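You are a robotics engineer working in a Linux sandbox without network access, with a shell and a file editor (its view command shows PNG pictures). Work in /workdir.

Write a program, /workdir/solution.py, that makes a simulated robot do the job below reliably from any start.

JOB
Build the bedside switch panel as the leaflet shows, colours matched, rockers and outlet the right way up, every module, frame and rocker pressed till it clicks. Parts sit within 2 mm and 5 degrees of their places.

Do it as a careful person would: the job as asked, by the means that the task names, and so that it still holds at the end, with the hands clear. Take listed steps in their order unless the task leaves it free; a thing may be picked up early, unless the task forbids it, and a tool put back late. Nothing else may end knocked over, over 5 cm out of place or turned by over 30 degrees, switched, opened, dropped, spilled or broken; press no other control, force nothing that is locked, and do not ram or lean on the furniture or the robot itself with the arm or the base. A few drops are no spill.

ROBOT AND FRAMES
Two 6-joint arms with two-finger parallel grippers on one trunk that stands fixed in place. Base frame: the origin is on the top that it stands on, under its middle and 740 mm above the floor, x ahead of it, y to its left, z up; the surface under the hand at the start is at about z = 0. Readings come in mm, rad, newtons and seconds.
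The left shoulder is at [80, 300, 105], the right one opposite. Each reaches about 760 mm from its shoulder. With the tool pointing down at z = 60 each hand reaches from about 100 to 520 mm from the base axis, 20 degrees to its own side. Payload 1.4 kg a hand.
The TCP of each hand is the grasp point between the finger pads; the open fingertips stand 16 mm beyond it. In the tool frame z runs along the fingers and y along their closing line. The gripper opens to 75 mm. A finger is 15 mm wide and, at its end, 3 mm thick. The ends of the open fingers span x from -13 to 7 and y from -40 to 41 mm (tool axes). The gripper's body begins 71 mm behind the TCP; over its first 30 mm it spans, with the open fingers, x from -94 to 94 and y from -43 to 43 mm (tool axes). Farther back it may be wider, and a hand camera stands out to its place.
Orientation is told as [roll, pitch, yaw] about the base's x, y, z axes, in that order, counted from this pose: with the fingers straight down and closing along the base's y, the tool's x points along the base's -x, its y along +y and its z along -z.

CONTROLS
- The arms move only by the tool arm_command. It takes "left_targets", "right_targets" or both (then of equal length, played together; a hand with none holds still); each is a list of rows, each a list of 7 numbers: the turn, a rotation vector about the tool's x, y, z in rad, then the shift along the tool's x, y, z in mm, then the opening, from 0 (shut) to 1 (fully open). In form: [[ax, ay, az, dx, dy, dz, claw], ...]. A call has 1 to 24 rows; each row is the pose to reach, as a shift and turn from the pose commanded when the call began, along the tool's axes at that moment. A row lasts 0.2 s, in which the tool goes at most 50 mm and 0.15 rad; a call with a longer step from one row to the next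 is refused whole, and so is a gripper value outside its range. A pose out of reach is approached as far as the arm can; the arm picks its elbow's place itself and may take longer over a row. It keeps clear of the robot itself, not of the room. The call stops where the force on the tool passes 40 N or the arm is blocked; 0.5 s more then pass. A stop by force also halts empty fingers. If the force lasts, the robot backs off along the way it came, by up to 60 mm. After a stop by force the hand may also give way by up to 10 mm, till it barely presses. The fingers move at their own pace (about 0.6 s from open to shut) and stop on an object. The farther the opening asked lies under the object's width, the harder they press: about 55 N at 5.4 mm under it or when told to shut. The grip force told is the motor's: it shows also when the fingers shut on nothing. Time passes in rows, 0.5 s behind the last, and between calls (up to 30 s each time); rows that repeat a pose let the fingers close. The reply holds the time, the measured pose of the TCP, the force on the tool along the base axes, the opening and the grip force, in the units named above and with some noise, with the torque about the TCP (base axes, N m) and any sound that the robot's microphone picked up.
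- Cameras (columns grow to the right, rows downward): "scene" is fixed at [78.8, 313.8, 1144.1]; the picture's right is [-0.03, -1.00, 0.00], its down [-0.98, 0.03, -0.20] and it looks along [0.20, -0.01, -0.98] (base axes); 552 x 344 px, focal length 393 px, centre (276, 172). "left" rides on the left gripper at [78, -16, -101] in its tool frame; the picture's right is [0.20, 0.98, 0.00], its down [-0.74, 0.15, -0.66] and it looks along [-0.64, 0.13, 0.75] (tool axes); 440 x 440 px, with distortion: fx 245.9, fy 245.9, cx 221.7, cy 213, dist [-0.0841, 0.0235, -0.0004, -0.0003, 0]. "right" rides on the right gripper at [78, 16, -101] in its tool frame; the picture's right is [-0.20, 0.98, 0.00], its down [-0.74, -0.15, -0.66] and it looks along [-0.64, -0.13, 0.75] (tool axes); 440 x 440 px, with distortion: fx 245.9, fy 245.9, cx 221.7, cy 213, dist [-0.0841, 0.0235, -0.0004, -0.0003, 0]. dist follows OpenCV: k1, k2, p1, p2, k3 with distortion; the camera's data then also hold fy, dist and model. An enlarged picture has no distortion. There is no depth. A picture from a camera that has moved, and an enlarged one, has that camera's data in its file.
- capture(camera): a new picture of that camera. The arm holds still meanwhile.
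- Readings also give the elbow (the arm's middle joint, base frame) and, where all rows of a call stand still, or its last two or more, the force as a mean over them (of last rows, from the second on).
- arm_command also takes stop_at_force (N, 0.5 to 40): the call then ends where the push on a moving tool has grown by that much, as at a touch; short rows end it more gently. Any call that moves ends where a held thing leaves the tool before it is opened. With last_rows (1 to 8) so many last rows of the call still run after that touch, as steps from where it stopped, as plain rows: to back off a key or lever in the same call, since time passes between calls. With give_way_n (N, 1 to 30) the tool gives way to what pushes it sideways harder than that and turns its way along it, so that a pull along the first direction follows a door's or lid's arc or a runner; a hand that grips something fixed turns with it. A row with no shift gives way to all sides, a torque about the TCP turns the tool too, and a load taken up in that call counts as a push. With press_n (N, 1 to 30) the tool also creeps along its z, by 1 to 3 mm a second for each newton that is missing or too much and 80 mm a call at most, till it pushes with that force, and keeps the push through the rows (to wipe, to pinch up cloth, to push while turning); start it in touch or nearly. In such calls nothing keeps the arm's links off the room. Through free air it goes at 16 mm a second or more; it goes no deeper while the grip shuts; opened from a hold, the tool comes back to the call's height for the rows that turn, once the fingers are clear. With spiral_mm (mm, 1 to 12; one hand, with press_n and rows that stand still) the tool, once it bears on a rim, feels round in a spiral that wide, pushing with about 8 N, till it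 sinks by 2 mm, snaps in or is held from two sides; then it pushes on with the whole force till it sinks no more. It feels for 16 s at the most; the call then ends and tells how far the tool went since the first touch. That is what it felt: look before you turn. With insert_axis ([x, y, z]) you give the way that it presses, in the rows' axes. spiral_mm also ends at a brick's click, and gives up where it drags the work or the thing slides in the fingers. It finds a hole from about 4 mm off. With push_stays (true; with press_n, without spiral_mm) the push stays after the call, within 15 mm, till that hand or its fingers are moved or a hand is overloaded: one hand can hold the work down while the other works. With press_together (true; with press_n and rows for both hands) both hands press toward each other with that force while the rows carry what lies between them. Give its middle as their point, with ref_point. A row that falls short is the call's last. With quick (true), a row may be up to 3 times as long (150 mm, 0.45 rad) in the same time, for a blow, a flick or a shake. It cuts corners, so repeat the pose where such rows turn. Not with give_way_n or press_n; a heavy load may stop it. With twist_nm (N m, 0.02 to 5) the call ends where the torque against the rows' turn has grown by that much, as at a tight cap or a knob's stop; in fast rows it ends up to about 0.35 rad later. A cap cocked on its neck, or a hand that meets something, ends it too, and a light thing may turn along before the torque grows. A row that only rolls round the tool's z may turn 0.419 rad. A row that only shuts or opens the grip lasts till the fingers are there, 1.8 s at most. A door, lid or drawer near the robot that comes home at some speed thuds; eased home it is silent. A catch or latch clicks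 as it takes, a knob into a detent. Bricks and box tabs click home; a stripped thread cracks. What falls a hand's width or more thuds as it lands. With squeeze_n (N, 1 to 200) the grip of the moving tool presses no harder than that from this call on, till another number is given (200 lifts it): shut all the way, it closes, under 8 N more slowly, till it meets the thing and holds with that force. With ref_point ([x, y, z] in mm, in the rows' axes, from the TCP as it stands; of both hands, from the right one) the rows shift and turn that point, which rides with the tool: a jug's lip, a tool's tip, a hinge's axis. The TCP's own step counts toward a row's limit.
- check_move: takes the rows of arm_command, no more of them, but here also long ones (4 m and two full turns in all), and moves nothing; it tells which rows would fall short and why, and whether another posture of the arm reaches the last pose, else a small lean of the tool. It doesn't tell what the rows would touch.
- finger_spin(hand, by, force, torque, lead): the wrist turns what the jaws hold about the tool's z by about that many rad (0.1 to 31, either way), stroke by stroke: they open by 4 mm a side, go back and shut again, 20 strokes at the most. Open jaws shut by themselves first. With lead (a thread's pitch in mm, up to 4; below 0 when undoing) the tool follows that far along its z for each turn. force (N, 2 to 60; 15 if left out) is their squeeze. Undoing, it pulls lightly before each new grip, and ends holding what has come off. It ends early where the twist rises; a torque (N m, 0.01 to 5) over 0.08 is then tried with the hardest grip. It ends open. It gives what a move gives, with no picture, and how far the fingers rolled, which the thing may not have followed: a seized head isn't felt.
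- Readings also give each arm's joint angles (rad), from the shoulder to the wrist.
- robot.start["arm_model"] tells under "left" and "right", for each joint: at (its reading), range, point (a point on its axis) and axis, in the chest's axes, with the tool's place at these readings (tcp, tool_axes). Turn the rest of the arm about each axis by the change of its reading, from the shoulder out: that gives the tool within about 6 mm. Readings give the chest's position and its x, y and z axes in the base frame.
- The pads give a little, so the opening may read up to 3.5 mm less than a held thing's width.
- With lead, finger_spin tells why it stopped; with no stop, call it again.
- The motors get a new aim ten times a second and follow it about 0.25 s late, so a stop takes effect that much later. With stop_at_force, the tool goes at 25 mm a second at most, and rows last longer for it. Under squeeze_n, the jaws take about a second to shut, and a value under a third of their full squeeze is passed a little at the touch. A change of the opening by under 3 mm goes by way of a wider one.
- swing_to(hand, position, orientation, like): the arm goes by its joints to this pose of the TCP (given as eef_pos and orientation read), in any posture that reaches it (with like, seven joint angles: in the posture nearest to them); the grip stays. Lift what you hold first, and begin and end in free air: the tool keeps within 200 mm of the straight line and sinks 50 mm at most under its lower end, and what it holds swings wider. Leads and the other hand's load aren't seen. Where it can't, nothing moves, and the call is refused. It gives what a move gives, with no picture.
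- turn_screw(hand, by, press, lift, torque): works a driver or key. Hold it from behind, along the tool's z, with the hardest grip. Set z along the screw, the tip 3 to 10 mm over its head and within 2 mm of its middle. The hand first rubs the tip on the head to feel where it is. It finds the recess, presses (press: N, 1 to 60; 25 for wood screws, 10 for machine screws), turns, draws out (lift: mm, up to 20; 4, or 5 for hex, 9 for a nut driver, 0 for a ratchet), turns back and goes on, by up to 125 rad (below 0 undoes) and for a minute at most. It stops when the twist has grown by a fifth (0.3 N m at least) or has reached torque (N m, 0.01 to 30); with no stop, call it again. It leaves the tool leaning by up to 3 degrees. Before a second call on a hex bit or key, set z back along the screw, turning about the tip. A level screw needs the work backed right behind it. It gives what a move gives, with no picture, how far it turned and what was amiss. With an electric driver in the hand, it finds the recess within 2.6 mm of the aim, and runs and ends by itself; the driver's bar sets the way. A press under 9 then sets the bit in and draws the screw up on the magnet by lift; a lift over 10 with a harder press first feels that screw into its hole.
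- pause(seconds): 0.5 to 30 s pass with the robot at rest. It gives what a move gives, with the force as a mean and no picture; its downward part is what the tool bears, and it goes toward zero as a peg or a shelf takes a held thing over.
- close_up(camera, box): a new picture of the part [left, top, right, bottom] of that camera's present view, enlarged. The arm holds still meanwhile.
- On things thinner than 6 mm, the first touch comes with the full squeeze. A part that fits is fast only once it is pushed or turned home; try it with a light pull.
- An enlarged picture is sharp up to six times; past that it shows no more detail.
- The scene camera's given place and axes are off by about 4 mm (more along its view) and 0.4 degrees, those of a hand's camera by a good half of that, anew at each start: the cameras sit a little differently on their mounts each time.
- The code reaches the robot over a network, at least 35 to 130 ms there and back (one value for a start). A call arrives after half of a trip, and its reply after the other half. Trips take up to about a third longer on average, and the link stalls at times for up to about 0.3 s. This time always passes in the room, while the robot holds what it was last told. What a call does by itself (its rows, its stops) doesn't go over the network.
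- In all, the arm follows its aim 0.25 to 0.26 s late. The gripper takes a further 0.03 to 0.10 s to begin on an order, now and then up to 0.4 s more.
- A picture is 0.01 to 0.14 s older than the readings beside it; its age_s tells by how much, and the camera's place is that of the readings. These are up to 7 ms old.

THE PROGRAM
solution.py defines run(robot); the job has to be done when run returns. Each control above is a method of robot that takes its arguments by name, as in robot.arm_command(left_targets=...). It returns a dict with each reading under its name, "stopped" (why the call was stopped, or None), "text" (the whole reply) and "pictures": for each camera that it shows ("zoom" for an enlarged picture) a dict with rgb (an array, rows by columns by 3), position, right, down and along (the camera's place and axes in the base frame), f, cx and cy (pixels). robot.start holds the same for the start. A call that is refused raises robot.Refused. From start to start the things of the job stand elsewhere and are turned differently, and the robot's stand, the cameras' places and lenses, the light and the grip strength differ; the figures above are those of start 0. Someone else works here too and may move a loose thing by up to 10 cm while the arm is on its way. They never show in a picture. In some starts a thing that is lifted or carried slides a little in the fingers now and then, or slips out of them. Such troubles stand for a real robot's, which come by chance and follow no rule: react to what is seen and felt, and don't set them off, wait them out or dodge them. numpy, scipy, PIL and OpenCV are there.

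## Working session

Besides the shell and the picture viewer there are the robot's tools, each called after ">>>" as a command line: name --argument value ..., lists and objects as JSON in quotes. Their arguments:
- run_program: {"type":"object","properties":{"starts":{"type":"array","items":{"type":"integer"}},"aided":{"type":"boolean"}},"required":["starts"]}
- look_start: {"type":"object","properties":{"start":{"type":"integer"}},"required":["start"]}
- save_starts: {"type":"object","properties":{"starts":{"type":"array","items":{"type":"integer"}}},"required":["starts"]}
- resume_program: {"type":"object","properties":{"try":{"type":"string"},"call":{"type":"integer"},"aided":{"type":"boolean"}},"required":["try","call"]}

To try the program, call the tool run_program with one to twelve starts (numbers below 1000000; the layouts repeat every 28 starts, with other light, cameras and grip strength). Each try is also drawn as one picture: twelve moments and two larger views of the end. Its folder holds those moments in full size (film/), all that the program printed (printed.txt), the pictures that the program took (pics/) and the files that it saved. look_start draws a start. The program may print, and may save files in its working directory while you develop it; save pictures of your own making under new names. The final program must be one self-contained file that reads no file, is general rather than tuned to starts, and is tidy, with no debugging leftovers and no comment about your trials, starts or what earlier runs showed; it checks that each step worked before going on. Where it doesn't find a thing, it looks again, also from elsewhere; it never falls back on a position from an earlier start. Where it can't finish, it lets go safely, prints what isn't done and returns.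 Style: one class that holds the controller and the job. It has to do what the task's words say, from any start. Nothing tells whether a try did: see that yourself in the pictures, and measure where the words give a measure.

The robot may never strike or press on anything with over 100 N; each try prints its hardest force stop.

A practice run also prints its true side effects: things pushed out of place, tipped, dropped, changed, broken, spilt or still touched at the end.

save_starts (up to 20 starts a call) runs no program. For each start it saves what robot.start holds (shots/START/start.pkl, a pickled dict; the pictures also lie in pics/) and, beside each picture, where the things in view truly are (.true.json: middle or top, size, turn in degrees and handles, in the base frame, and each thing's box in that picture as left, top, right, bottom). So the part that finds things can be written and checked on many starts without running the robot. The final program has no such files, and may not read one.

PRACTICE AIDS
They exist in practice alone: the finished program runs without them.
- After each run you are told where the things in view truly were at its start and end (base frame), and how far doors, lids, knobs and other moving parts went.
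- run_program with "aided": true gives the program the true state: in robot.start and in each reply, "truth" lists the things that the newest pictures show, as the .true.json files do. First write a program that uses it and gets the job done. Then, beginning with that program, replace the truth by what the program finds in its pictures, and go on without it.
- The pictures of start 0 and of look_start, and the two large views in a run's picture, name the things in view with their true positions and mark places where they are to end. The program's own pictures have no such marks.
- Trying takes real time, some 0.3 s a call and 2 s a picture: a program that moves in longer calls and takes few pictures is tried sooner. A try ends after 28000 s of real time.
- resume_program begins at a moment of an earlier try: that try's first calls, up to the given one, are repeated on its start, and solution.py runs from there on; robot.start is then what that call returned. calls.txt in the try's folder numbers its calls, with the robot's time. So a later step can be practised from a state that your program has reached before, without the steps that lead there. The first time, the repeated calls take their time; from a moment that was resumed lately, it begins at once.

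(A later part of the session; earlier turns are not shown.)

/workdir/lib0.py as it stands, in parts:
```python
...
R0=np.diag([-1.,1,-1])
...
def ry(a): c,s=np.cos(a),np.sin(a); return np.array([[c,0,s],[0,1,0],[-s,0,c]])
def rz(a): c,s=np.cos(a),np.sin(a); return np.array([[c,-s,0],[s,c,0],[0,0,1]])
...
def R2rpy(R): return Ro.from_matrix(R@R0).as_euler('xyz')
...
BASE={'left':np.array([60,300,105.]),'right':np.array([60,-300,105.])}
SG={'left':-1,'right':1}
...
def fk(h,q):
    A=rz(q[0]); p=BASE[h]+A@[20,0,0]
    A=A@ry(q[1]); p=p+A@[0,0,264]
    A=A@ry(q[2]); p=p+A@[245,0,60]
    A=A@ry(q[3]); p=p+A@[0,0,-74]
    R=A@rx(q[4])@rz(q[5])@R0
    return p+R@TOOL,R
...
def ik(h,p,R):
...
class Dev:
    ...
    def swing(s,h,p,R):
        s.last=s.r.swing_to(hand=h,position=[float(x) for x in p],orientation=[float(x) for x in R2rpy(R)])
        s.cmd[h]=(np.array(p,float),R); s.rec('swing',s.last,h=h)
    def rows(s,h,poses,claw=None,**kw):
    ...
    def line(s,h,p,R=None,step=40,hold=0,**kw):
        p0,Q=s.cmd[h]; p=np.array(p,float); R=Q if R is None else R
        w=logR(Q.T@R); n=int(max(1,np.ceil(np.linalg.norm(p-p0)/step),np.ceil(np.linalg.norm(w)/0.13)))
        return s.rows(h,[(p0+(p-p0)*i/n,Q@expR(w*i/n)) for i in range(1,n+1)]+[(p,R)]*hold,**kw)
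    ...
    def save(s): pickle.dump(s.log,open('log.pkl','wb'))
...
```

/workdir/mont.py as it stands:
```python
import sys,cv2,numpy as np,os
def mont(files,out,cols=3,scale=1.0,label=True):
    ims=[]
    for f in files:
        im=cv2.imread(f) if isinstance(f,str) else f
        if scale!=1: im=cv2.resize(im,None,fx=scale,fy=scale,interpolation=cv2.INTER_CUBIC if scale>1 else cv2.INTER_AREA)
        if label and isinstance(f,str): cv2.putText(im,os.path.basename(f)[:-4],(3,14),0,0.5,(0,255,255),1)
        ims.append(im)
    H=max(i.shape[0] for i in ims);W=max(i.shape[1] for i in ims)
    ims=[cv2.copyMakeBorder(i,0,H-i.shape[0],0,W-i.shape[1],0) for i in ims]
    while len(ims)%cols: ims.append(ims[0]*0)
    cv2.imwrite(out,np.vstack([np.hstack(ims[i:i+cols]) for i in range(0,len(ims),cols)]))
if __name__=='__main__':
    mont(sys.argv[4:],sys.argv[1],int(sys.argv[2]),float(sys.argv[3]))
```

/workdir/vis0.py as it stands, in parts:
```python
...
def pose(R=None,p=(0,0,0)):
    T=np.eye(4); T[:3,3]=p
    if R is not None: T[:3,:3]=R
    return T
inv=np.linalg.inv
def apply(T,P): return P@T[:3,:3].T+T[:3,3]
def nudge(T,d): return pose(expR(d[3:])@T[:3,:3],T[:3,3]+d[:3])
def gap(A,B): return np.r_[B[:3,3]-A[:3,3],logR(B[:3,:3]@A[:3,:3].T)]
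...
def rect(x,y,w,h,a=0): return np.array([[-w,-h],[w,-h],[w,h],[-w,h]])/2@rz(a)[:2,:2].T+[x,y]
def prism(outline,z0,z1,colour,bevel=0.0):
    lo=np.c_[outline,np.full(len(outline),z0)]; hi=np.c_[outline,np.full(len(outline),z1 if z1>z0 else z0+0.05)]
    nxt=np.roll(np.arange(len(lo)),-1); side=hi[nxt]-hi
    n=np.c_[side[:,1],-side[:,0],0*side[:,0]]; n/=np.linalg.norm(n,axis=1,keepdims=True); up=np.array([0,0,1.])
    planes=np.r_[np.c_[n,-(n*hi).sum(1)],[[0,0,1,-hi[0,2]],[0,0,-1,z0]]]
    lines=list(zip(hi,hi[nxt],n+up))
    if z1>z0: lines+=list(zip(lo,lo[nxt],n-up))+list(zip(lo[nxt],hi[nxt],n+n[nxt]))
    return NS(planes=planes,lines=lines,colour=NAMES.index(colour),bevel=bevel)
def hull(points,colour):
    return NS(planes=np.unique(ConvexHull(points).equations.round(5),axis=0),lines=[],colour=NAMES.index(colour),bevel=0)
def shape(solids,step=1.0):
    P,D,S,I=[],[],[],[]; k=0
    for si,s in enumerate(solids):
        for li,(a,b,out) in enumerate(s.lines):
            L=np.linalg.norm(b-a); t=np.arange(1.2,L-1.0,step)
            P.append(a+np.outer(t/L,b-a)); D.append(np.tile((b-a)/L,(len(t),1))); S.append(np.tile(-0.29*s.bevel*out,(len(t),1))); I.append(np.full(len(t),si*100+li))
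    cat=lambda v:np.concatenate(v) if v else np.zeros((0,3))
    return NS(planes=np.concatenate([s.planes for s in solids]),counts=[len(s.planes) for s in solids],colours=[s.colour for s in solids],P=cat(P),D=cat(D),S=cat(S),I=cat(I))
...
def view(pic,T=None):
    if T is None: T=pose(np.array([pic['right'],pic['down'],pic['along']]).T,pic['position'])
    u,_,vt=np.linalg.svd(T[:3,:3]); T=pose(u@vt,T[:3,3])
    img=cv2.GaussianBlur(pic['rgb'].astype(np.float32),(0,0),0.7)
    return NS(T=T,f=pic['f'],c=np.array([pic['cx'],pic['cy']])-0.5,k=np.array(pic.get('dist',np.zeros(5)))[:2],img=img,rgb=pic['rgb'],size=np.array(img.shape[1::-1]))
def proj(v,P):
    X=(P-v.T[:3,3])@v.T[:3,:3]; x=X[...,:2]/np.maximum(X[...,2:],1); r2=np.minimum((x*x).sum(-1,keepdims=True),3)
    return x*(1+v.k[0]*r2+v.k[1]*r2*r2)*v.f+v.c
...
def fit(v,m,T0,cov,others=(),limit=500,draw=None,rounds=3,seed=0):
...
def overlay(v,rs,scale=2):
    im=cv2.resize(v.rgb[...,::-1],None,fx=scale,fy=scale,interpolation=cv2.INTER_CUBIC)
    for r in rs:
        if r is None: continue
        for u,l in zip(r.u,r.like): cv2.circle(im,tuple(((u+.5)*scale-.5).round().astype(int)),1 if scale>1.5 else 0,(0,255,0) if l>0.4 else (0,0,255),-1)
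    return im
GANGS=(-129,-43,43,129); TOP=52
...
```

```bash
cd /workdir && cat > mk.sh <<'E'
#!/bin/bash
# usage: mk.sh eN.py
(cat lib0.py; tail -n +2 vis0.py; cat exp0.py $1) > solution.py
E
chmod +x mk.sh
cat > exp0.py <<'E'
OFF={'left':np.radians([-1.23,.425,-.094,-.344,2.763,-3.151]),'right':np.radians([1.103,.618,.552,-.999,-2.114,-.168])}
MT={'left':np.array([.92,-1.74,-1.9]),'right':np.array([1,1.93,-1.07])}
def boxs(L=173.2,Wd=44.1,hh=20.25,depth=27,base=18,top=50,nw=19.7,bw=42.3,off=11.4,py=-31.5,pw=15.75,ph=8.75,ly=-52,lw=101,lh=11.8,bv=1.5,sv=.3,bl=378.5,bwid=119):
    holes=[(g+s*off,nw) for g in GANGS[:2] for s in (-1,1)]+[(g,bw) for g in GANGS[2:]]
    xs=[-L]+[x+s*w/2 for x,w in holes for s in (-1,1)]+[L]
    S=[prism(rect(0,s*(Wd+hh)/2,2*L,Wd-hh),base,top,'steel',sv) for s in (-1,1)]
    S+=[prism(rect((a+b)/2,0,b-a,2*hh),base,top,'steel',sv) for a,b in zip(xs[::2],xs[1::2])]
    S+=[prism(rect(x,0,w,2*hh),base,top-depth,'steel') for x,w in holes]
    S+=[prism(rect(x,py,pw,ph),top,top,c) for (x,w),c in zip(holes,('red','green','blue','yellow','grey'))]
    S+=[prism(rect(0,0,bl,bwid),0,base,'base',bv),prism(rect(0,ly,lw,lh),base,base,'cream')]
    return S
BOX=shape(boxs())
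def module(c,big): return [prism(rect(0,0,41 if big else 18,39.4),0,24,'black'),prism(rect(0,0,45 if big else 22,45),24,32,c,.6),prism(rect(0,0,10.2,24.3),32,36,'white',.6)]
def outlet(): return [prism(rect(0,0,41,39.4),0,24,'black'),prism(rect(0,0,45,45),24,37,'cream',.6)]+[prism(rect(x,y,2,7,a),37,37,'black') for x,y,a in((6.35,11,0),(-6.35,11,0),(0,-2,0),(7,-13,.525),(-7,-13,-.525))]
def rocker(c,big):
    w=45 if big else 22
    return [prism(rect(0,0,w,44),0,10,'cream',.6),prism(rect(0,10.75,w-2.5,20.5),10,10,c)]
def frame(o=84,i=46,bv=1):
    O=rect(0,0,o,o);I=rect(0,0,i,i)
    return [prism(np.array([O[k],O[(k+1)%4],I[(k+1)%4],I[k]]),0,12,'cream',bv) for k in range(4)]
FX=np.array([[13.44,-3.71,0,6.81,1.71],[2.04,-14.49,0,6.91,3.94],[-13.94,-29.14,.83,6.78,6.78],[-42,-53.71,2.37,7.2,18.33]])
def fing(w):
    S=[]
    for s in (-1,1):
        rr=[np.array([[a,s*(w/2+e),z],[b,s*(w/2+e),z],[b,s*(w/2+t),z],[a,s*(w/2+t),z]]) for z,a,e,b,t in FX]
        S+=[hull(np.r_[u,v],'finger') for u,v in zip(rr,rr[1:])]
    S.append(hull([[x,y,z] for x in (-90,25) for y in (-70,70) for z in (-42,-95)],'finger'))
    return shape(S)
class X(Dev):
    def __init__(s,robot):
        super().__init__(robot); s.M={}; s.n=0; s.rest={}
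        for h in BASE:
            s.M[h]=pose(np.array([[0.20*-SG[h],0.98,0],[-.74,-.15*SG[h],-.66],[-.64,-.13*SG[h],.75]]).T,[78.2,15.7*SG[h],-100.6])
            u,_,vt=np.linalg.svd(s.M[h][:3,:3]); s.M[h][:3,:3]=u@vt
    def read(s,h): p,R=s.pose(h); return pose(R,p)
    def true(s,h):
        p,R=fk(h,ik(h,*s.pose(h))+OFF[h]); return pose(R,p)
    def toread(s,h,T):
        p,R=fk(h,ik(h,T[:3,3],T[:3,:3])-OFF[h]); return pose(R,p)
    def aim(s,h,T):
        G=s.toread(h,T); C=nudge(pose(s.cmd[h][1],s.cmd[h][0]),gap(s.read(h),G)); return C[:3,3],C[:3,:3]
    def goto(s,h,T,n=2,joint=False,**kw):
        for i in range(n):
            (s.joint if joint and i==0 else s.line)(h,*s.aim(h,T),hold=2,**kw)
            e=gap(s.true(h),T)
            if np.abs(e[:3]).max()<.4 and np.abs(e[3:]).max()<.005: break
        print('goto',i,e*[1,1,1,57.3,57.3,57.3],'F',s.last[h+'_contact_force'])
    def say(s,h,tag):
        r=s.last; T=s.true(h)
        print(tag,'t',r['t'],T[:3,3],np.degrees(R2rpy(T[:3,:3])),'F',r[h+'_contact_force'],'w',r[h+'_gripper_width'],r[h+'_gripper_force'],'stop',r['stopped'],{k:v for k,v in r.items() if not k.startswith(('left_','right_','chest')) and k not in('t','text','pictures','stopped','truth')})
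    def zoom(s,h,P,half):
        v=NS(T=s.true(h)@s.M[h],f=245.9,c=np.array([221.7,213]),k=np.array([-.0841,.0235]))
        u=np.clip(proj(v,np.array(P,float)),half,440-half)
        pic=s.pic(h,[u[0]-half,u[1]-half,u[0]+half,u[1]+half]); v=view(pic); M=inv(s.read(h))@v.T; M[:3,3]+=MT[h]; v.T=s.true(h)@M
        s.oth=[(fing(s.last[h+'_gripper_width']),s.true(h))]
        return v
    def show(s,v,rs): s.n+=1; cv2.imwrite('o%02d.png'%s.n,overlay(v,rs,1.5))
    def resync(s,h):
        p,R=s.pose(h); s.swing(h,p,R)
def things(robot):
    T={}
    for t in __import__('json').load(open('/workdir/shots/27/pics/000_scene.true.json'))['things'] if 0 else robot.start['truth']: T.setdefault(t['name'],[]).append(pose(rz(np.radians(t['yaw'])),[*t['centre'][:2],0]))
    return T
def at(x,y,yaw): return pose(rz(np.radians(yaw)),[x,y,0])
def grip(z,yaw=0,tilt=0,x=0,y=0): return pose(rz(yaw)@ry(tilt)@R0,[x,y,z])
def up(T,z): return pose(None,[0,0,z])@T
E
cat > e4.py <<'E'
def run(robot):
    d=X(robot); h='left'
    d.swing('right',[250,-420,150],rz(-.5)@R0)
    d.swing(h,[380,300,125],R0)
    B=at(306,-7,-88)
    for name,P,m,slot,dx,mode in (('red',at(222,266,-107),shape(module('red',0)),-140.4,(0,0),'press'),('green',at(220,335,-145),shape(module('yellow',0)),-31.6,(1.5,1.5),'press'),('blue',at(446,266,137-180),shape(module('blue',0)),-54.4,(-2,2),'spiral')):
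        G=grip(39)
        d.goto(h,up(P@G,60),joint=True,claw=.9,n=1); d.goto(h,up(P@G,30))
        v=d.zoom(h,P[:3,3]+[0,0,25],80); r=fit(v,m,P,np.diag([4,4,2,.01,.01,.04])**2,d.oth); d.show(v,[r]); print(name,r.score,gap(P,r.T)); P=r.T
        d.goto(h,P@G); d.line(h,d.cmd[h][0],hold=4,claw=0); d.say(h,'gripped'); held=inv(d.true(h))@P
        d.goto(h,up(P@G,75),n=1); d.say(h,'lifted')
        S=pose(None,[slot,0,26])
        d.goto(h,up(B@S@inv(held),45),joint=True,n=1); d.goto(h,up(B@S@inv(held),34))
        v=d.zoom(h,apply(d.true(h),np.array([0,0,35.])),110)
        r=fit(v,m,d.true(h)@held,np.diag([2,2,2,.02,.04,.02])**2,d.oth+[(BOX,B)]); print('held',r.score,gap(d.true(h)@held,r.T)); held=inv(d.true(h))@r.T
        rb=fit(v,BOX,B,np.diag([3,3,2,.01,.01,.01])**2,d.oth+[(m,r.T)]); print('box',rb.score,gap(B@S,rb.T@S)); d.show(v,[r,rb])
        T=rb.T@pose(None,[dx[0],dx[1],0])@S@inv(held)
        d.goto(h,up(T,27),n=4); d.say(h,'over'); print('seat z',T[2,3])
        if mode=='press':
            for i in range(3):
                d.line(h,d.cmd[h][0]-[0,0,6],step=2,hold=2); d.say(h,'down'); print(gap(T,d.true(h)))
        else:
            d.rows(h,[d.cmd[h]]*3,press_n=10,spiral_mm=4); d.say(h,'spiral'); print(gap(T,d.true(h)))
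        v=d.zoom(h,apply(d.true(h),np.array([0,0,25.])),80); d.show(v,[])
        d.line(h,d.cmd[h][0],hold=3,claw=.72); d.say(h,'open')
        d.line(h,d.cmd[h][0]+[0,0,35],hold=2); d.say(h,'up'); d.resync(h)
        v=d.zoom(h,apply(B@S,np.array([0,0,30.])),70); r=fit(v,m,rb.T@S,np.diag([1,1,4,.03,.03,.02])**2,d.oth+[(BOX,rb.T)]); print('resting',r.score,gap(rb.T@S,r.T)); d.show(v,[r])
        d.goto(h,rb.T@S@grip(32+14+10),claw=.45)
        d.rows(h,[d.cmd[h]]*8,press_n=25); d.say(h,'press')
        d.rows(h,[d.cmd[h]]*8,press_n=30); d.say(h,'press')
        d.line(h,d.cmd[h][0]+[0,0,45],hold=2); d.say(h,'up'); d.resync(h)
        v=d.zoom(h,apply(B@S,np.array([0,0,30.])),70); r=fit(v,m,rb.T@S,np.diag([1,1,4,.03,.03,.02])**2,d.oth+[(BOX,rb.T)]); print('seated',r.score,gap(rb.T@S,r.T)); d.show(v,[r])
    d.save()
E
./mk.sh e4.py; python3 -c "import solution"
```

```text
(no output)
```

>>> run_program --starts '[27]' --aided true

```text
start 27: the program crashed; ended at 41 s after 33 calls; force stops 0; side effects: none; picture: runs/008_start27/film.png
truly, at the start (base frame, mm): switch box middle [306.0, -7.0, 26.0], turned -88.0 degrees; red switch module middle [222.0, 266.0, 18.0], turned -107.0 degrees; do-not-disturb rocker middle [341.0, -352.0, 5.0], turned 96.0 degrees; green switch module middle [518.0, 337.0, 18.0], turned -68.0 degrees; make-up-room rocker middle [182.0, -310.0, 5.0], turned -98.0 degrees; blue switch module middle [446.0, 266.0, 18.0], turned 137.0 degrees; bed lamp rocker middle [174.0, -236.0, 5.0], turned 120.0 degrees; yellow switch module middle [220.0, 335.0, 18.0], turned -145.0 degrees; desk lamp rocker middle [312.0, -250.0, 5.0], turned -127.0 degrees; grey switch module middle [365.0, 244.0, 18.0], turned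 101.0 degrees; master rocker middle [434.0, -263.0, 5.0], turned 11.0 degrees; outlet module middle [400.0, 344.0, 18.0], turned 169.0 degrees; cover frame middle [483.0, 170.0, 6.0], turned 176.0 degrees; cover frame middle [437.0, 68.0, 6.0], turned -90.0 degrees; cover frame middle [479.0, -44.0, 6.0], turned -162.0 degrees; cover frame middle [437.0, -162.0, 6.0], turned -90.0 degrees
truly, at the end (base frame, mm): switch box middle [306.0, -7.0, 26.0], turned -88.0 degrees; red switch module middle [301.0, 133.0, 46.0], turned -88.0 degrees; do-not-disturb rocker middle [341.0, -352.0, 5.0], turned 96.0 degrees; green switch module middle [518.0, 337.0, 18.0], turned -68.0 degrees; make-up-room rocker middle [182.0, -310.0, 5.0], turned -98.0 degrees; blue switch module middle [446.0, 266.0, 18.0], turned 137.0 degrees; bed lamp rocker middle [174.0, -236.0, 5.0], turned 120.0 degrees; desk lamp rocker middle [312.0, -250.0, 5.0], turned -127.0 degrees; grey switch module middle [365.0, 244.0, 18.0], turned 101.0 degrees; master rocker middle [434.0, -263.0, 5.0], turned 11.0 degrees; outlet module middle [400.0, 344.0, 18.0], turned 169.0 degrees; cover frame middle [483.0, 170.0, 6.0], turned 176.0 degrees; cover frame middle [437.0, 68.0, 6.0], turned -90.0 degrees; cover frame middle [479.0, -44.0, 6.0], turned -162.0 degrees; cover frame middle [437.0, -162.0, 6.0], turned -90.0 degrees; shampoo bottle middle [252.0, -495.0, 65.0], turned -90.0 degrees
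6
down t 24.8 [302.331 133.468  89.569] [ -0.474   1.195 -88.195] F [0.2, -0.5, 0.8] w 43.7 53.5 stop None {"left joints allow a turn about the tool's z of": [1.222, -2.967]}
[ 0.271 -1.116 21.885  0.    -0.001  0.006]
down t 26.4 [302.214 134.302  83.591] [ -0.36    1.202 -88.134] F [-0.2, -0.2, 0.5] w 43.7 53.9 stop None {"left joints allow a turn about the tool's z of": [1.222, -2.967]}
[ 0.154 -0.282 15.907  0.    -0.003  0.007]
down t 28.0 [301.998 133.702  81.19 ] [ -0.297   1.091 -88.247] F [1.5, -0.8, 3.4] w 43.7 54.4 stop None {"left joints allow a turn about the tool's z of": [1.222, -2.967]}
[-0.062 -0.882 13.506 -0.002 -0.004  0.005]
open t 29.7 [301.801 134.835  77.87 ] [ -0.6     1.362 -88.142] F [-1.0, -0.3, 1.1] w 54.0 0.0 stop None {"left joints allow a turn about the tool's z of": [1.222, -2.967]}
up t 30.9 [302.231 133.997 108.954] [ -0.781   1.524 -88.205] F [-0.2, 0.0, -0.9] w 54.0 0.0 stop None {"left joints allow a turn about the tool's z of": [1.222, -2.967]}
resting 0.26014885700997775 [ 0.691  0.189  8.162 -0.01   0.038  0.013]
goto 1 [ 1.568 -0.06  -1.987  0.131  0.248 -0.031] F [0.4, -0.1, 4.1]
  ! None ['heard: snap']
press t 36.4 [299.989 134.194  73.18 ] [  1.045   0.488 -89.061] F [-0.1, -1.4, 21.1] w 34.0 0.2 stop None {"left joints allow a turn about the tool's z of": [1.222, -2.967], 'heard': 'snap'}
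press t 38.6 [298.213 135.412  71.075] [  1.569   0.508 -89.043] F [-1.1, -1.4, 28.2] w 34.0 0.7 stop None {"left joints allow a turn about the tool's z of": [1.222, -2.967]}
up t 40.0 [299.421 134.58   75.037] [  0.438   1.032 -89.196] F [-2.2, 2.0, -0.9] w 33.5 0.1 stop None {"left joints allow a turn about the tool's z of": [1.222, -2.967]}
seated 0.5272489919517753 [ 0.611 -0.299 -1.452  0.013 -0.018 -0.001]
Traceback (most recent call last):
  File "solution.py", line 299, in run
    d.goto(h,up(P@G,60),joint=True,claw=.9,n=1); d.goto(h,up(P@G,30))
    ~~~~~~^^^^^^^^^^^^^^^^^^^^^^^^^^^^^^^^^^^^^
  File "solution.py", line 269, in goto
    (s.joint if joint and i==0 else s.line)(h,*s.aim(h,T),hold=2,**kw)
    ~~~~~~~~~~~~~~~~~~~~~~~~~~~~~~~~~~~~~~~^^^^^^^^^^^^^^^^^^^^^^^^^^^
  File "solution.py", line 67, in joint
    assert ok(b),b
           ~~^^^
AssertionError: [ 0.097 -0.6    0.775 -0.174 -0.047 -2.553]
```

```bash
cd /workdir && cat runs/008_start27/printed.txt | cut -c1-200; ls runs/008_start27; python3 mont.py v/a.png 3 0.75 runs/008_start27/o0*.png
```

```text
goto 0 [ 1.018 -1.671 -1.495  0.114 -0.027 -0.216] F [0.0, 0.6, 0.4]
goto 1 [ 0.642  0.048  1.188 -0.17   0.001  0.187] F [1.4, -1.1, 1.0]
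red 0.49998149852499174 [ 1.463  3.428  0.569  0.01   0.004 -0.006]
goto 1 [ 0.369 -0.759  0.254  0.122  0.017 -0.129] F [0.1, 0.8, 0.0]
gripped t 12.5 [223.468 269.753  39.133] [  -0.36     0.561 -107.314] F [-0.5, 0.1, 1.2] w 43.7 53.9 stop None {"left joints allow a turn about the tool's z of": [0.524, -3.84]}
goto 0 [ 0.472 -1.365  3.446 -0.287 -0.423  0.119] F [-0.2, -0.2, -1.5]
lifted t 13.9 [223.152 270.386 111.12 ] [  -0.894    0.649 -107.453] F [-0.2, -0.2, -1.5] w 43.7 53.8 stop None {"left joints allow a turn about the tool's z of": [0.524, -3.84]}
goto 0 [-1.097 -0.719 -2.977  0.386  0.612 -0.055] F [-0.5, 0.5, -1.4]
goto 1 [ 0.459  1.148  0.594 -0.223 -0.057 -0.205] F [1.5, -0.4, -0.5]
held 0.6599845905248658 [-0.429  0.029 -1.019 -0.005  0.    -0.007]
box 0.4925037936183285 [ 0.5    1.429  2.104  0.014  0.011 -0.017]
goto 3 [-0.298  0.835  0.221 -0.118 -0.076 -0.292] F [0.4, -0.5, -0.7]
over t 23.2 [302.359 133.749  94.463] [ -0.598   1.306 -88.256] F [0.4, -0.5, -0.7] w 43.7 54.3 stop None {"left joints allow a turn about the tool's z of": [1.222, -2.967]}
seat z 67.68393433487006
down t 24.8 [302.331 133.468  89.569] [ -0.474   1.195 -88.195] F [0.2, -0.5, 0.8] w 43.7 53.5 stop None {"left joints allow a turn about the tool's z of": [1.222, -2.967]}
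[ 0.271 -1.116 21.885  0.    -0.001  0.006]
down t 26.4 [302.214 134.302  83.591] [ -0.36    1.202 -88.134] F [-0.2, -0.2, 0.5] w 43.7 53.9 stop None {"left joints allow a turn about the tool's z of": [1.222, -2.967]}
[ 0.154 -0.282 15.907  0.    -0.003  0.007]
down t 28.0 [301.998 133.702  81.19 ] [ -0.297   1.091 -88.247] F [1.5, -0.8, 3.4] w 43.7 54.4 stop None {"left joints allow a turn about the tool's z of": [1.222, -2.967]}
[-0.062 -0.882 13.506 -0.002 -0.004  0.005]
open t 29.7 [301.801 134.835  77.87 ] [ -0.6     1.362 -88.142] F [-1.0, -0.3, 1.1] w 54.0 0.0 stop None {"left joints allow a turn about the tool's z of": [1.222, -2.967]}
up t 30.9 [302.231 133.997 108.954] [ -0.781   1.524 -88.205] F [-0.2, 0.0, -0.9] w 54.0 0.0 stop None {"left joints allow a turn about the tool's z of": [1.222, -2.967]}
resting 0.26014885700997775 [ 0.691  0.189  8.162 -0.01   0.038  0.013]
goto 1 [ 1.568 -0.06  -1.987  0.131  0.248 -0.031] F [0.4, -0.1, 4.1]
  ! None ['heard: snap']
press t 36.4 [299.989 134.194  73.18 ] [  1.045   0.488 -89.061] F [-0.1, -1.4, 21.1] w 34.0 0.2 stop None {"left joints allow a turn about the tool's z of": [1.222, -2.967], 'heard': 'snap'}
press t 38.6 [298.213 135.412  71.075] [  1.569   0.508 -89.043] F [-1.1, -1.4, 28.2] w 34.0 0.7 stop None {"left joints allow a turn about the tool's z of": [1.222, -2.967]}
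up t 40.0 [299.421 134.58   75.037] [  0.438   1.032 -89.196] F [-2.2, 2.0, -0.9] w 33.5 0.1 stop None {"left joints allow a turn about the tool's z of": [1.222, -2.967]}
seated 0.5272489919517753 [ 0.611 -0.299 -1.452  0.013 -0.018 -0.001]
Traceback (most recent call last):
  File "solution.py", line 299, in run
    d.goto(h,up(P@G,60),joint=True,claw=.9,n=1); d.goto(h,up(P@G,30))
    ~~~~~~^^^^^^^^^^^^^^^^^^^^^^^^^^^^^^^^^^^^^
  File "solution.py", line 269, in goto
    (s.joint if joint and i==0 else s.line)(h,*s.aim(h,T),hold=2,**kw)
    ~~~~~~~~~~~~~~~~~~~~~~~~~~~~~~~~~~~~~~~^^^^^^^^^^^^^^^^^^^^^^^^^^^
  File "solution.py", line 67, in joint
    assert ok(b),b
           ~~^^^
AssertionError: [ 0.097 -0.6    0.775 -0.174 -0.047 -2.553]
calls.txt
film
film.png
o01.png
o02.png
o03.png
o04.png
o05.png
pics
printed.txt
solution.py
```

View /workdir/v/a.png

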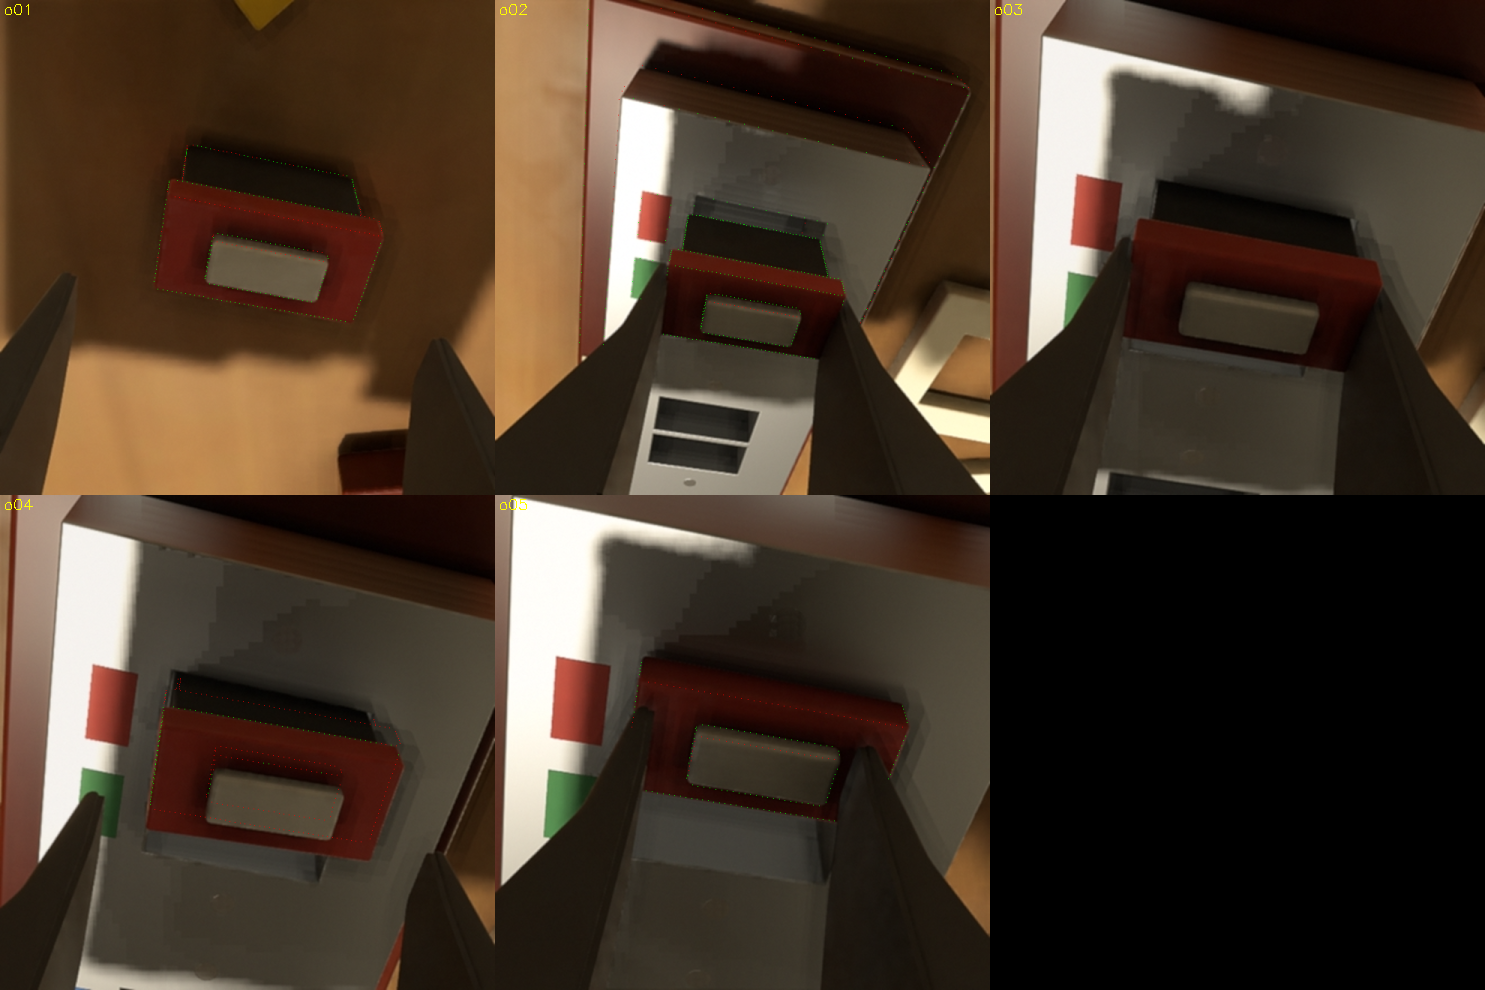

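```bash
cd /workdir
sed -i 's/top=50,nw/top=52,nw/; s/base=18,top/base=20,top/' exp0.py
cat >> exp0.py <<'E'
def pick(d,h,P,m,G,claw=.9,mid=25):
    d.goto(h,up(P@G,70),joint=True,claw=claw,n=1); d.goto(h,up(P@G,30))
    v=d.zoom(h,P[:3,3]+[0,0,mid],90); r=fit(v,m,P,np.diag([4,4,2,.01,.01,.04])**2,d.oth); d.show(v,[r]); print('part',r.score,gap(P,r.T)); P=r.T
    d.goto(h,P@G,n=3); d.line(h,d.cmd[h][0],hold=4,claw=0); d.say(h,'gripped'); held=inv(d.true(h))@P
    d.goto(h,up(P@G,90),n=1); return held
def over(d,h,B,S,m,held,z,scene,dx=(0,0),zf=None):
    d.goto(h,up(B@S@inv(held),z+25),joint=True,n=1); d.goto(h,up(B@S@inv(held),z+6))
    v=d.zoom(h,apply(d.true(h)@held,np.array([0,0,0.])),130); A=shape(boxs()+scene)
    r=fit(v,m,d.true(h)@held,np.diag([2,2,2,.02,.04,.02])**2,d.oth+[(A,B)]); print('held',r.score,gap(d.true(h)@held,r.T)); held=inv(d.true(h))@r.T
    rb=fit(v,A,B,np.diag([3,3,2,.01,.01,.01])**2,d.oth+[(m,r.T)]); print('box',rb.score,gap(B@S,rb.T@S)); d.show(v,[r,rb])
    T=rb.T@pose(None,[dx[0],dx[1],0])@S@inv(held)
    d.goto(h,up(T,z),n=4); d.say(h,'over'); print('seat z',T[2,3]); return T,rb.T
def moved(solids,T):
    return [NS(planes=s.planes@inv(T),lines=[(apply(T,a),apply(T,b),T[:3,:3]@o) for a,b,o in s.lines],colour=s.colour,bevel=s.bevel) for s in solids]
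def back(d,h,z):
    z0=d.true(h)[2,3]
    for i in range(8):
        if d.true(h)[2,3]>z0+z-8: break
        d.line(h,d.cmd[h][0]+[0,0,z if i==0 else 15],hold=1)
    d.say(h,'up'); d.resync(h)
def check(d,h,B,S,m,scene,tag):
    v=d.zoom(h,apply(B@S,np.array([0,0,20.])),100); A=shape(boxs()+scene)
    r=fit(v,m,B@S,np.diag([1.5,1.5,4,.03,.03,.02])**2,d.oth+[(A,B)]); rb=fit(v,A,B,np.diag([2,2,2,.01,.01,.01])**2,d.oth+[(m,r.T)]); print(tag,r.score,rb.score,gap(rb.T@S,r.T)); d.show(v,[r,rb])
def down(d,h,T,n,dz=6):
    for i in range(n):
        d.line(h,d.cmd[h][0]-[0,0,dz],step=2,hold=2); d.say(h,'down'); print('   left',gap(T,d.true(h)))
E
cat > e5.py <<'E'
def run(robot):
  d=X(robot); h='left'
  try:
    d.swing('right',[250,-420,150],rz(-.5)@R0)
    d.swing(h,[380,300,125],R0)
    B=at(306,-7,-88); scene=[]
    for name,P,slot,dx,mode in (('yellow',at(220,335,35),-31.6,(1.5,1.5),'press'),('blue',at(446,266,137-180),-54.4,(-2,2),'spiral'),('red',at(222,266,-107),-140.4,(0,0),'press_n')):
        sol=module(name,0); m=shape(sol); S=pose(None,[slot,0,28])
        held=pick(d,h,P,m,grip(39)); T,Bn=over(d,h,B,S,m,held,27,scene,dx)
        if mode=='press': down(d,h,T,6)
        if mode=='press_n':
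            for i in range(3): d.rows(h,[d.cmd[h]]*8,press_n=8*i+5); d.say(h,'press'); print(gap(T,d.true(h)))
        else:
            d.rows(h,[d.cmd[h]]*3,press_n=20,spiral_mm=4); d.say(h,'spiral'); print(gap(T,d.true(h)))
        v=d.zoom(h,apply(d.true(h),np.array([0,0,25.])),80); d.show(v,[])
        d.line(h,d.cmd[h][0],hold=3,claw=.72); d.say(h,'open')
        back(d,h,35); check(d,h,Bn,S,m,scene,'seated'); scene+=moved(sol,S)
  finally: d.save()
E
./mk.sh e5.py; python3 -c "import solution"
```

```text
(no output)
```

>>> run_program --starts '[27]' --aided true

```text
start 27: the program ran to its end; ended at 132 s after 80 calls; force stops 0; side effects: none; picture: runs/009_start27/film.png
truly, at the start (base frame, mm): switch box middle [306.0, -7.0, 26.0], turned -88.0 degrees; red switch module middle [222.0, 266.0, 18.0], turned -107.0 degrees; do-not-disturb rocker middle [341.0, -352.0, 5.0], turned 96.0 degrees; green switch module middle [518.0, 337.0, 18.0], turned -68.0 degrees; make-up-room rocker middle [182.0, -310.0, 5.0], turned -98.0 degrees; blue switch module middle [446.0, 266.0, 18.0], turned 137.0 degrees; bed lamp rocker middle [174.0, -236.0, 5.0], turned 120.0 degrees; yellow switch module middle [220.0, 335.0, 18.0], turned -145.0 degrees; desk lamp rocker middle [312.0, -250.0, 5.0], turned -127.0 degrees; grey switch module middle [365.0, 244.0, 18.0], turned 101.0 degrees; master rocker middle [434.0, -263.0, 5.0], turned 11.0 degrees; outlet module middle [400.0, 344.0, 18.0], turned 169.0 degrees; cover frame middle [483.0, 170.0, 6.0], turned 176.0 degrees; cover frame middle [437.0, 68.0, 6.0], turned -90.0 degrees; cover frame middle [479.0, -44.0, 6.0], turned -162.0 degrees; cover frame middle [437.0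, -162.0, 6.0], turned -90.0 degrees
truly, at the end (base frame, mm): switch box middle [306.0, -7.0, 26.0], turned -88.0 degrees; red switch module middle [301.0, 133.0, 47.0], turned -88.0 degrees; do-not-disturb rocker middle [341.0, -352.0, 5.0], turned 96.0 degrees; green switch module middle [518.0, 337.0, 18.0], turned -68.0 degrees; make-up-room rocker middle [182.0, -310.0, 5.0], turned -98.0 degrees; blue switch module middle [303.0, 48.0, 60.0], turned 92.0 degrees; bed lamp rocker middle [174.0, -236.0, 5.0], turned 120.0 degrees; yellow switch module middle [305.0, 25.0, 50.0], turned 92.0 degrees; desk lamp rocker middle [312.0, -250.0, 5.0], turned -127.0 degrees; grey switch module middle [365.0, 244.0, 18.0], turned 101.0 degrees; master rocker middle [434.0, -263.0, 5.0], turned 11.0 degrees; outlet module middle [400.0, 344.0, 18.0], turned 169.0 degrees; cover frame middle [483.0, 170.0, 6.0], turned 176.0 degrees; cover frame middle [437.0, 68.0, 6.0], turned -90.0 degrees; cover frame middle [479.0, -44.0, 6.0], turned -162.0 degrees; cover frame middle [437.0, -162.0, 6.0], turned -90.0 degrees
ol's z of": [1.396, -2.793]}
up t 98.0 [299.484  48.522 103.783] [ -1.059  -0.075 -89.01 ] F [-0.7, 0.3, 0.0] w 53.7 0.1 stop None {"left joints allow a turn about the tool's z of": [1.396, -2.793]}
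seated 0.17165083380535726 0.497188888824452 [-2.514  0.696 -3.657 -0.013 -0.03   0.016]
goto 0 [ 0.64   0.728  0.712  0.008 -0.02  -0.272] F [-0.1, -0.7, 1.1]
goto 1 [-0.035  0.146  0.     0.017  0.057  0.297] F [-0.4, 0.0, -0.5]
part 0.5224684902909179 [ 1.605  3.371  0.208  0.007  0.002 -0.008]
goto 2 [-0.857  0.985 -0.228  0.02   0.25   0.084] F [0.6, 0.5, -0.1]
gripped t 109.6 [224.724 268.919  39.745] [   0.137    0.308 -107.921] F [-0.7, 0.3, 0.6] w 43.6 54.1 stop None {"left joints allow a turn about the tool's z of": [0.524, -3.84]}
goto 0 [ 0.536  0.081  0.045 -0.332  0.006 -0.246] F [-0.8, -0.3, 1.0]
goto 0 [ 0.587 -0.107  0.899  0.234  0.248 -0.088] F [-0.7, 1.1, -0.9]
goto 1 [ 0.563 -0.675  2.131 -0.086 -0.192  0.156] F [0.5, -1.0, 0.3]
held 0.6908174298126893 [ 1.311 -0.374 -0.293 -0.005 -0.008 -0.007]
box 0.5010903410796916 [ 1.113  1.726  0.107  0.008  0.012 -0.016]
goto 2 [-0.06  -0.209  0.217  0.144 -0.071  0.036] F [-0.5, 1.0, -0.3]
over t 119.4 [302.757 135.277  94.723] [ -0.775   0.596 -89.066] F [-0.5, 1.0, -0.3] w 43.6 54.2 stop None {"left joints allow a turn about the tool's z of": [1.222, -2.967]}
seat z 67.9395629656728
press t 121.6 [302.675 133.299  80.703] [ -0.765   0.587 -89.065] F [1.3, -0.4, 4.0] w 43.6 53.2 stop None {"left joints allow a turn about the tool's z of": [1.222, -2.967]}
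[-0.022 -1.768 12.764 -0.003  0.001 -0.001]
press t 123.8 [302.341 133.839  72.384] [ -0.051   0.22  -88.985] F [0.8, -1.1, 10.6] w 43.6 54.1 stop None {"left joints allow a turn about the tool's z of": [1.222, -2.967]}
[-0.356 -1.228  4.444 -0.009 -0.012  0.001]
  ! None ['heard: snap']
press t 126.0 [301.617 133.545  65.685] [  0.714   0.078 -88.959] F [1.4, -1.6, 19.4] w 43.6 53.2 stop None {"left joints allow a turn about the tool's z of": [1.222, -2.967], 'heard': 'snap'}
[-1.081 -1.523 -2.254 -0.011 -0.025  0.001]
open t 127.7 [306.07  133.472  66.543] [  1.984  -0.244 -89.029] F [-0.2, -0.9, 18.5] w 53.7 0.1 stop None {"left joints allow a turn about the tool's z of": [1.222, -2.967]}
up t 130.7 [301.518 135.105 100.211] [ -0.57    1.337 -89.115] F [0.5, 0.0, -0.2] w 53.7 0.0 stop None {"left joints allow a turn about the tool's z of": [1.222, -2.967]}
seated 0.6621813484517574 0.4970070372182352 [ 0.462 -0.967 -0.298 -0.009 -0.011  0.004]
```

```bash
cd /workdir && cat > pr.sh <<'E'
#!/bin/bash
R=$(ls -d runs/* | tail -1); sed -E 's/"(left|right) joints allow[^]]*\],? ?//' $R/printed.txt | cut -c1-${1:-260}
E
chmod +x pr.sh; ./pr.sh; python3 mont.py v/a.png 4 0.6 $(ls -d runs/* | tail -1)/o*.png
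```

```text
goto 0 [ 1.032 -1.896 -1.127 -0.072 -0.198  0.172] F [0.6, 0.4, 0.6]
goto 1 [0.352 0.497 0.755 0.166 0.164 0.05 ] F [0.9, -1.0, 1.0]
part 0.536568852782791 [ 1.884  8.915 -1.016  0.025 -0.004 -0.016]
goto 2 [-0.047  0.011  0.565  0.144 -0.17  -0.175] F [0.6, -0.6, -1.4]
gripped t 12.2 [221.894 343.032  37.517] [ 1.047 -0.875 34.127] F [1.4, 0.6, -0.5] w 43.6 53.6 stop None {}
goto 0 [ 0.469  0.031  1.029  0.157 -0.379 -0.118] F [-0.2, -1.4, -1.3]
goto 0 [ 1.664  0.034 -0.064  0.417  0.098  0.006] F [-2.0, 2.9, -1.2]
goto 1 [ 0.042  0.376 -0.958 -0.031 -0.059 -0.048] F [0.2, -0.6, -0.6]
held 0.61239309705494 [-0.043  1.369 -0.033  0.006 -0.001 -0.003]
box 0.623381979918743 [-0.476  0.173 -0.048 -0.006  0.011 -0.016]
goto 3 [-0.353  0.256 -0.094  0.249 -0.151  0.012] F [-0.2, 0.1, -0.7]
over t 25.7 [306.757  21.957  93.628] [ -0.854  -0.824 -88.661] F [-0.2, 0.1, -0.7] w 43.6 54.2 stop None {}
seat z 66.53465455515436
down t 27.3 [306.061  22.996  88.412] [ -1.099  -0.549 -88.666] F [0.4, -1.4, 0.6] w 43.6 53.7 stop None {}
   left [-0.343  0.783 21.877  0.     0.007 -0.   ]
down t 28.9 [305.438  22.728  82.598] [ -1.152  -0.612 -88.668] F [0.7, -0.6, -0.3] w 43.6 53.7 stop None {}
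   left [-0.965  0.516 16.064 -0.001  0.008 -0.   ]
down t 30.5 [305.331  22.736  80.627] [ -0.909  -0.83  -88.662] F [-0.3, -0.8, 3.1] w 43.6 54.6 stop None {}
   left [-1.072  0.523 14.092 -0.004  0.004 -0.   ]
down t 32.1 [305.125  23.162  77.032] [ -0.843  -0.997 -88.661] F [-0.5, -0.7, 4.1] w 43.6 53.7 stop None {}
   left [-1.278  0.949 10.497 -0.007  0.002 -0.   ]
down t 33.7 [305.408  22.972  73.83 ] [ -0.843  -0.997 -88.661] F [0.6, -0.9, 4.8] w 43.6 54.1 stop None {}
   left [-0.995  0.76   7.295 -0.007  0.002 -0.   ]
down t 35.2 [304.91   23.287  72.47 ] [ -0.473  -1.437 -88.652] F [0.6, -1.0, 7.0] w 43.6 54.1 stop None {}
   left [-1.493  1.074  5.935 -0.015 -0.004  0.   ]
  ! None ['the left tool went since the first touch: [-0.3, -0.6, -3.7]']
spiral t 52.0 [304.594  22.566  68.148] [ -0.155  -0.751 -88.527] F [-0.8, -0.8, 10.1] w 43.6 53.7 stop None {'the left tool went since the first touch': [-0.3, -0.6, -3.7]}
[-1.809  0.354  1.613 -0.003 -0.01   0.002]
open t 53.8 [305.16   21.266  66.535] [ -0.084  -0.924 -88.411] F [-0.4, -1.1, 10.4] w 53.6 0.0 stop None {}
up t 55.8 [307.217  18.667  96.761] [ -0.57   -0.805 -89.112] F [-0.2, 0.7, -0.1] w 53.6 0.1 stop None {}
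seated 0.6327890229082617 0.594746085960925 [ 0.17  -0.482  3.24   0.003 -0.011  0.005]
goto 0 [ 0.623 -0.507  1.261  0.057  0.188  0.083] F [0.4, -0.5, 0.4]
goto 1 [ 0.847 -0.239  1.388 -0.089 -0.43   0.032] F [0.8, 0.2, 0.2]
part 0.550420886816617 [ 1.945  1.625 -2.167  0.012 -0.003 -0.018]
goto 2 [ 0.51  -0.103  0.78  -0.041 -0.169 -0.14 ] F [-1.2, -0.5, -0.2]
gripped t 67.5 [448.052 267.649  36.708] [  0.838   0.413 -44.095] F [-0.5, 0.6, -0.4] w 43.7 54.1 stop None {}
goto 0 [ 0.671 -0.326 -1.788 -0.126  0.429  0.022] F [-2.1, -0.5, -1.1]
goto 0 [-0.486  0.131  3.711 -0.358 -0.704 -0.181] F [0.3, -1.0, 0.2]
goto 0 [-0.141 -0.311  0.018 -0.02  -0.105  0.207] F [0.6, -1.6, 0.0]
held 0.6058646750191973 [ 0.737 -0.408 -0.293  0.    -0.016 -0.001]
box 0.6459837240284768 [-0.687 -0.37   0.265 -0.007  0.011 -0.017]
goto 3 [-0.302  0.065 -0.144  0.005 -0.039 -0.005] F [0.0, 0.2, -0.1]
over t 77.8 [306.507  49.857  94.523] [ -1.362  -0.336 -89.02 ] F [0.0, 0.2, -0.1] w 43.7 54.1 stop None {}
seat z 67.37838706802705
  ! None ['the left tool went since the first touch: [0.3, -1.0, -1.0]']
spiral t 95.4 [305.763  47.538  87.892] [  1.857  -1.107 -89.446] F [-0.3, -1.6, 8.2] w 43.7 53.7 stop None {'the left tool went since the first touch': [0.3, -1.0, -1.0]}
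[-0.442 -2.384 20.513 -0.013 -0.056 -0.007]
open t 97.0 [299.194  49.525  73.258] [ -0.725  -0.151 -89.632] F [-0.9, 1.4, 0.5] w 53.8 0.0 stop None {}
up t 98.0 [299.484  48.522 103.783] [ -1.059  -0.075 -89.01 ] F [-0.7, 0.3, 0.0] w 53.7 0.1 stop None {}
seated 0.17165083380535726 0.497188888824452 [-2.514  0.696 -3.657 -0.013 -0.03   0.016]
goto 0 [ 0.64   0.728  0.712  0.008 -0.02  -0.272] F [-0.1, -0.7, 1.1]
goto 1 [-0.035  0.146  0.     0.017  0.057  0.297] F [-0.4, 0.0, -0.5]
part 0.5224684902909179 [ 1.605  3.371  0.208  0.007  0.002 -0.008]
goto 2 [-0.857  0.985 -0.228  0.02   0.25   0.084] F [0.6, 0.5, -0.1]
gripped t 109.6 [224.724 268.919  39.745] [   0.137    0.308 -107.921] F [-0.7, 0.3, 0.6] w 43.6 54.1 stop None {}
goto 0 [ 0.536  0.081  0.045 -0.332  0.006 -0.246] F [-0.8, -0.3, 1.0]
goto 0 [ 0.587 -0.107  0.899  0.234  0.248 -0.088] F [-0.7, 1.1, -0.9]
goto 1 [ 0.563 -0.675  2.131 -0.086 -0.192  0.156] F [0.5, -1.0, 0.3]
held 0.6908174298126893 [ 1.311 -0.374 -0.293 -0.005 -0.008 -0.007]
box 0.5010903410796916 [ 1.113  1.726  0.107  0.008  0.012 -0.016]
goto 2 [-0.06  -0.209  0.217  0.144 -0.071  0.036] F [-0.5, 1.0, -0.3]
over t 119.4 [302.757 135.277  94.723] [ -0.775   0.596 -89.066] F [-0.5, 1.0, -0.3] w 43.6 54.2 stop None {}
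seat z 67.9395629656728
press t 121.6 [302.675 133.299  80.703] [ -0.765   0.587 -89.065] F [1.3, -0.4, 4.0] w 43.6 53.2 stop None {}
[-0.022 -1.768 12.764 -0.003  0.001 -0.001]
press t 123.8 [302.341 133.839  72.384] [ -0.051   0.22  -88.985] F [0.8, -1.1, 10.6] w 43.6 54.1 stop None {}
[-0.356 -1.228  4.444 -0.009 -0.012  0.001]
  ! None ['heard: snap']
press t 126.0 [301.617 133.545  65.685] [  0.714   0.078 -88.959] F [1.4, -1.6, 19.4] w 43.6 53.2 stop None {'heard': 'snap'}
[-1.081 -1.523 -2.254 -0.011 -0.025  0.001]
open t 127.7 [306.07  133.472  66.543] [  1.984  -0.244 -89.029] F [-0.2, -0.9, 18.5] w 53.7 0.1 stop None {}
up t 130.7 [301.518 135.105 100.211] [ -0.57    1.337 -89.115] F [0.5, 0.0, -0.2] w 53.7 0.0 stop None {}
seated 0.6621813484517574 0.4970070372182352 [ 0.462 -0.967 -0.298 -0.009 -0.011  0.004]
```

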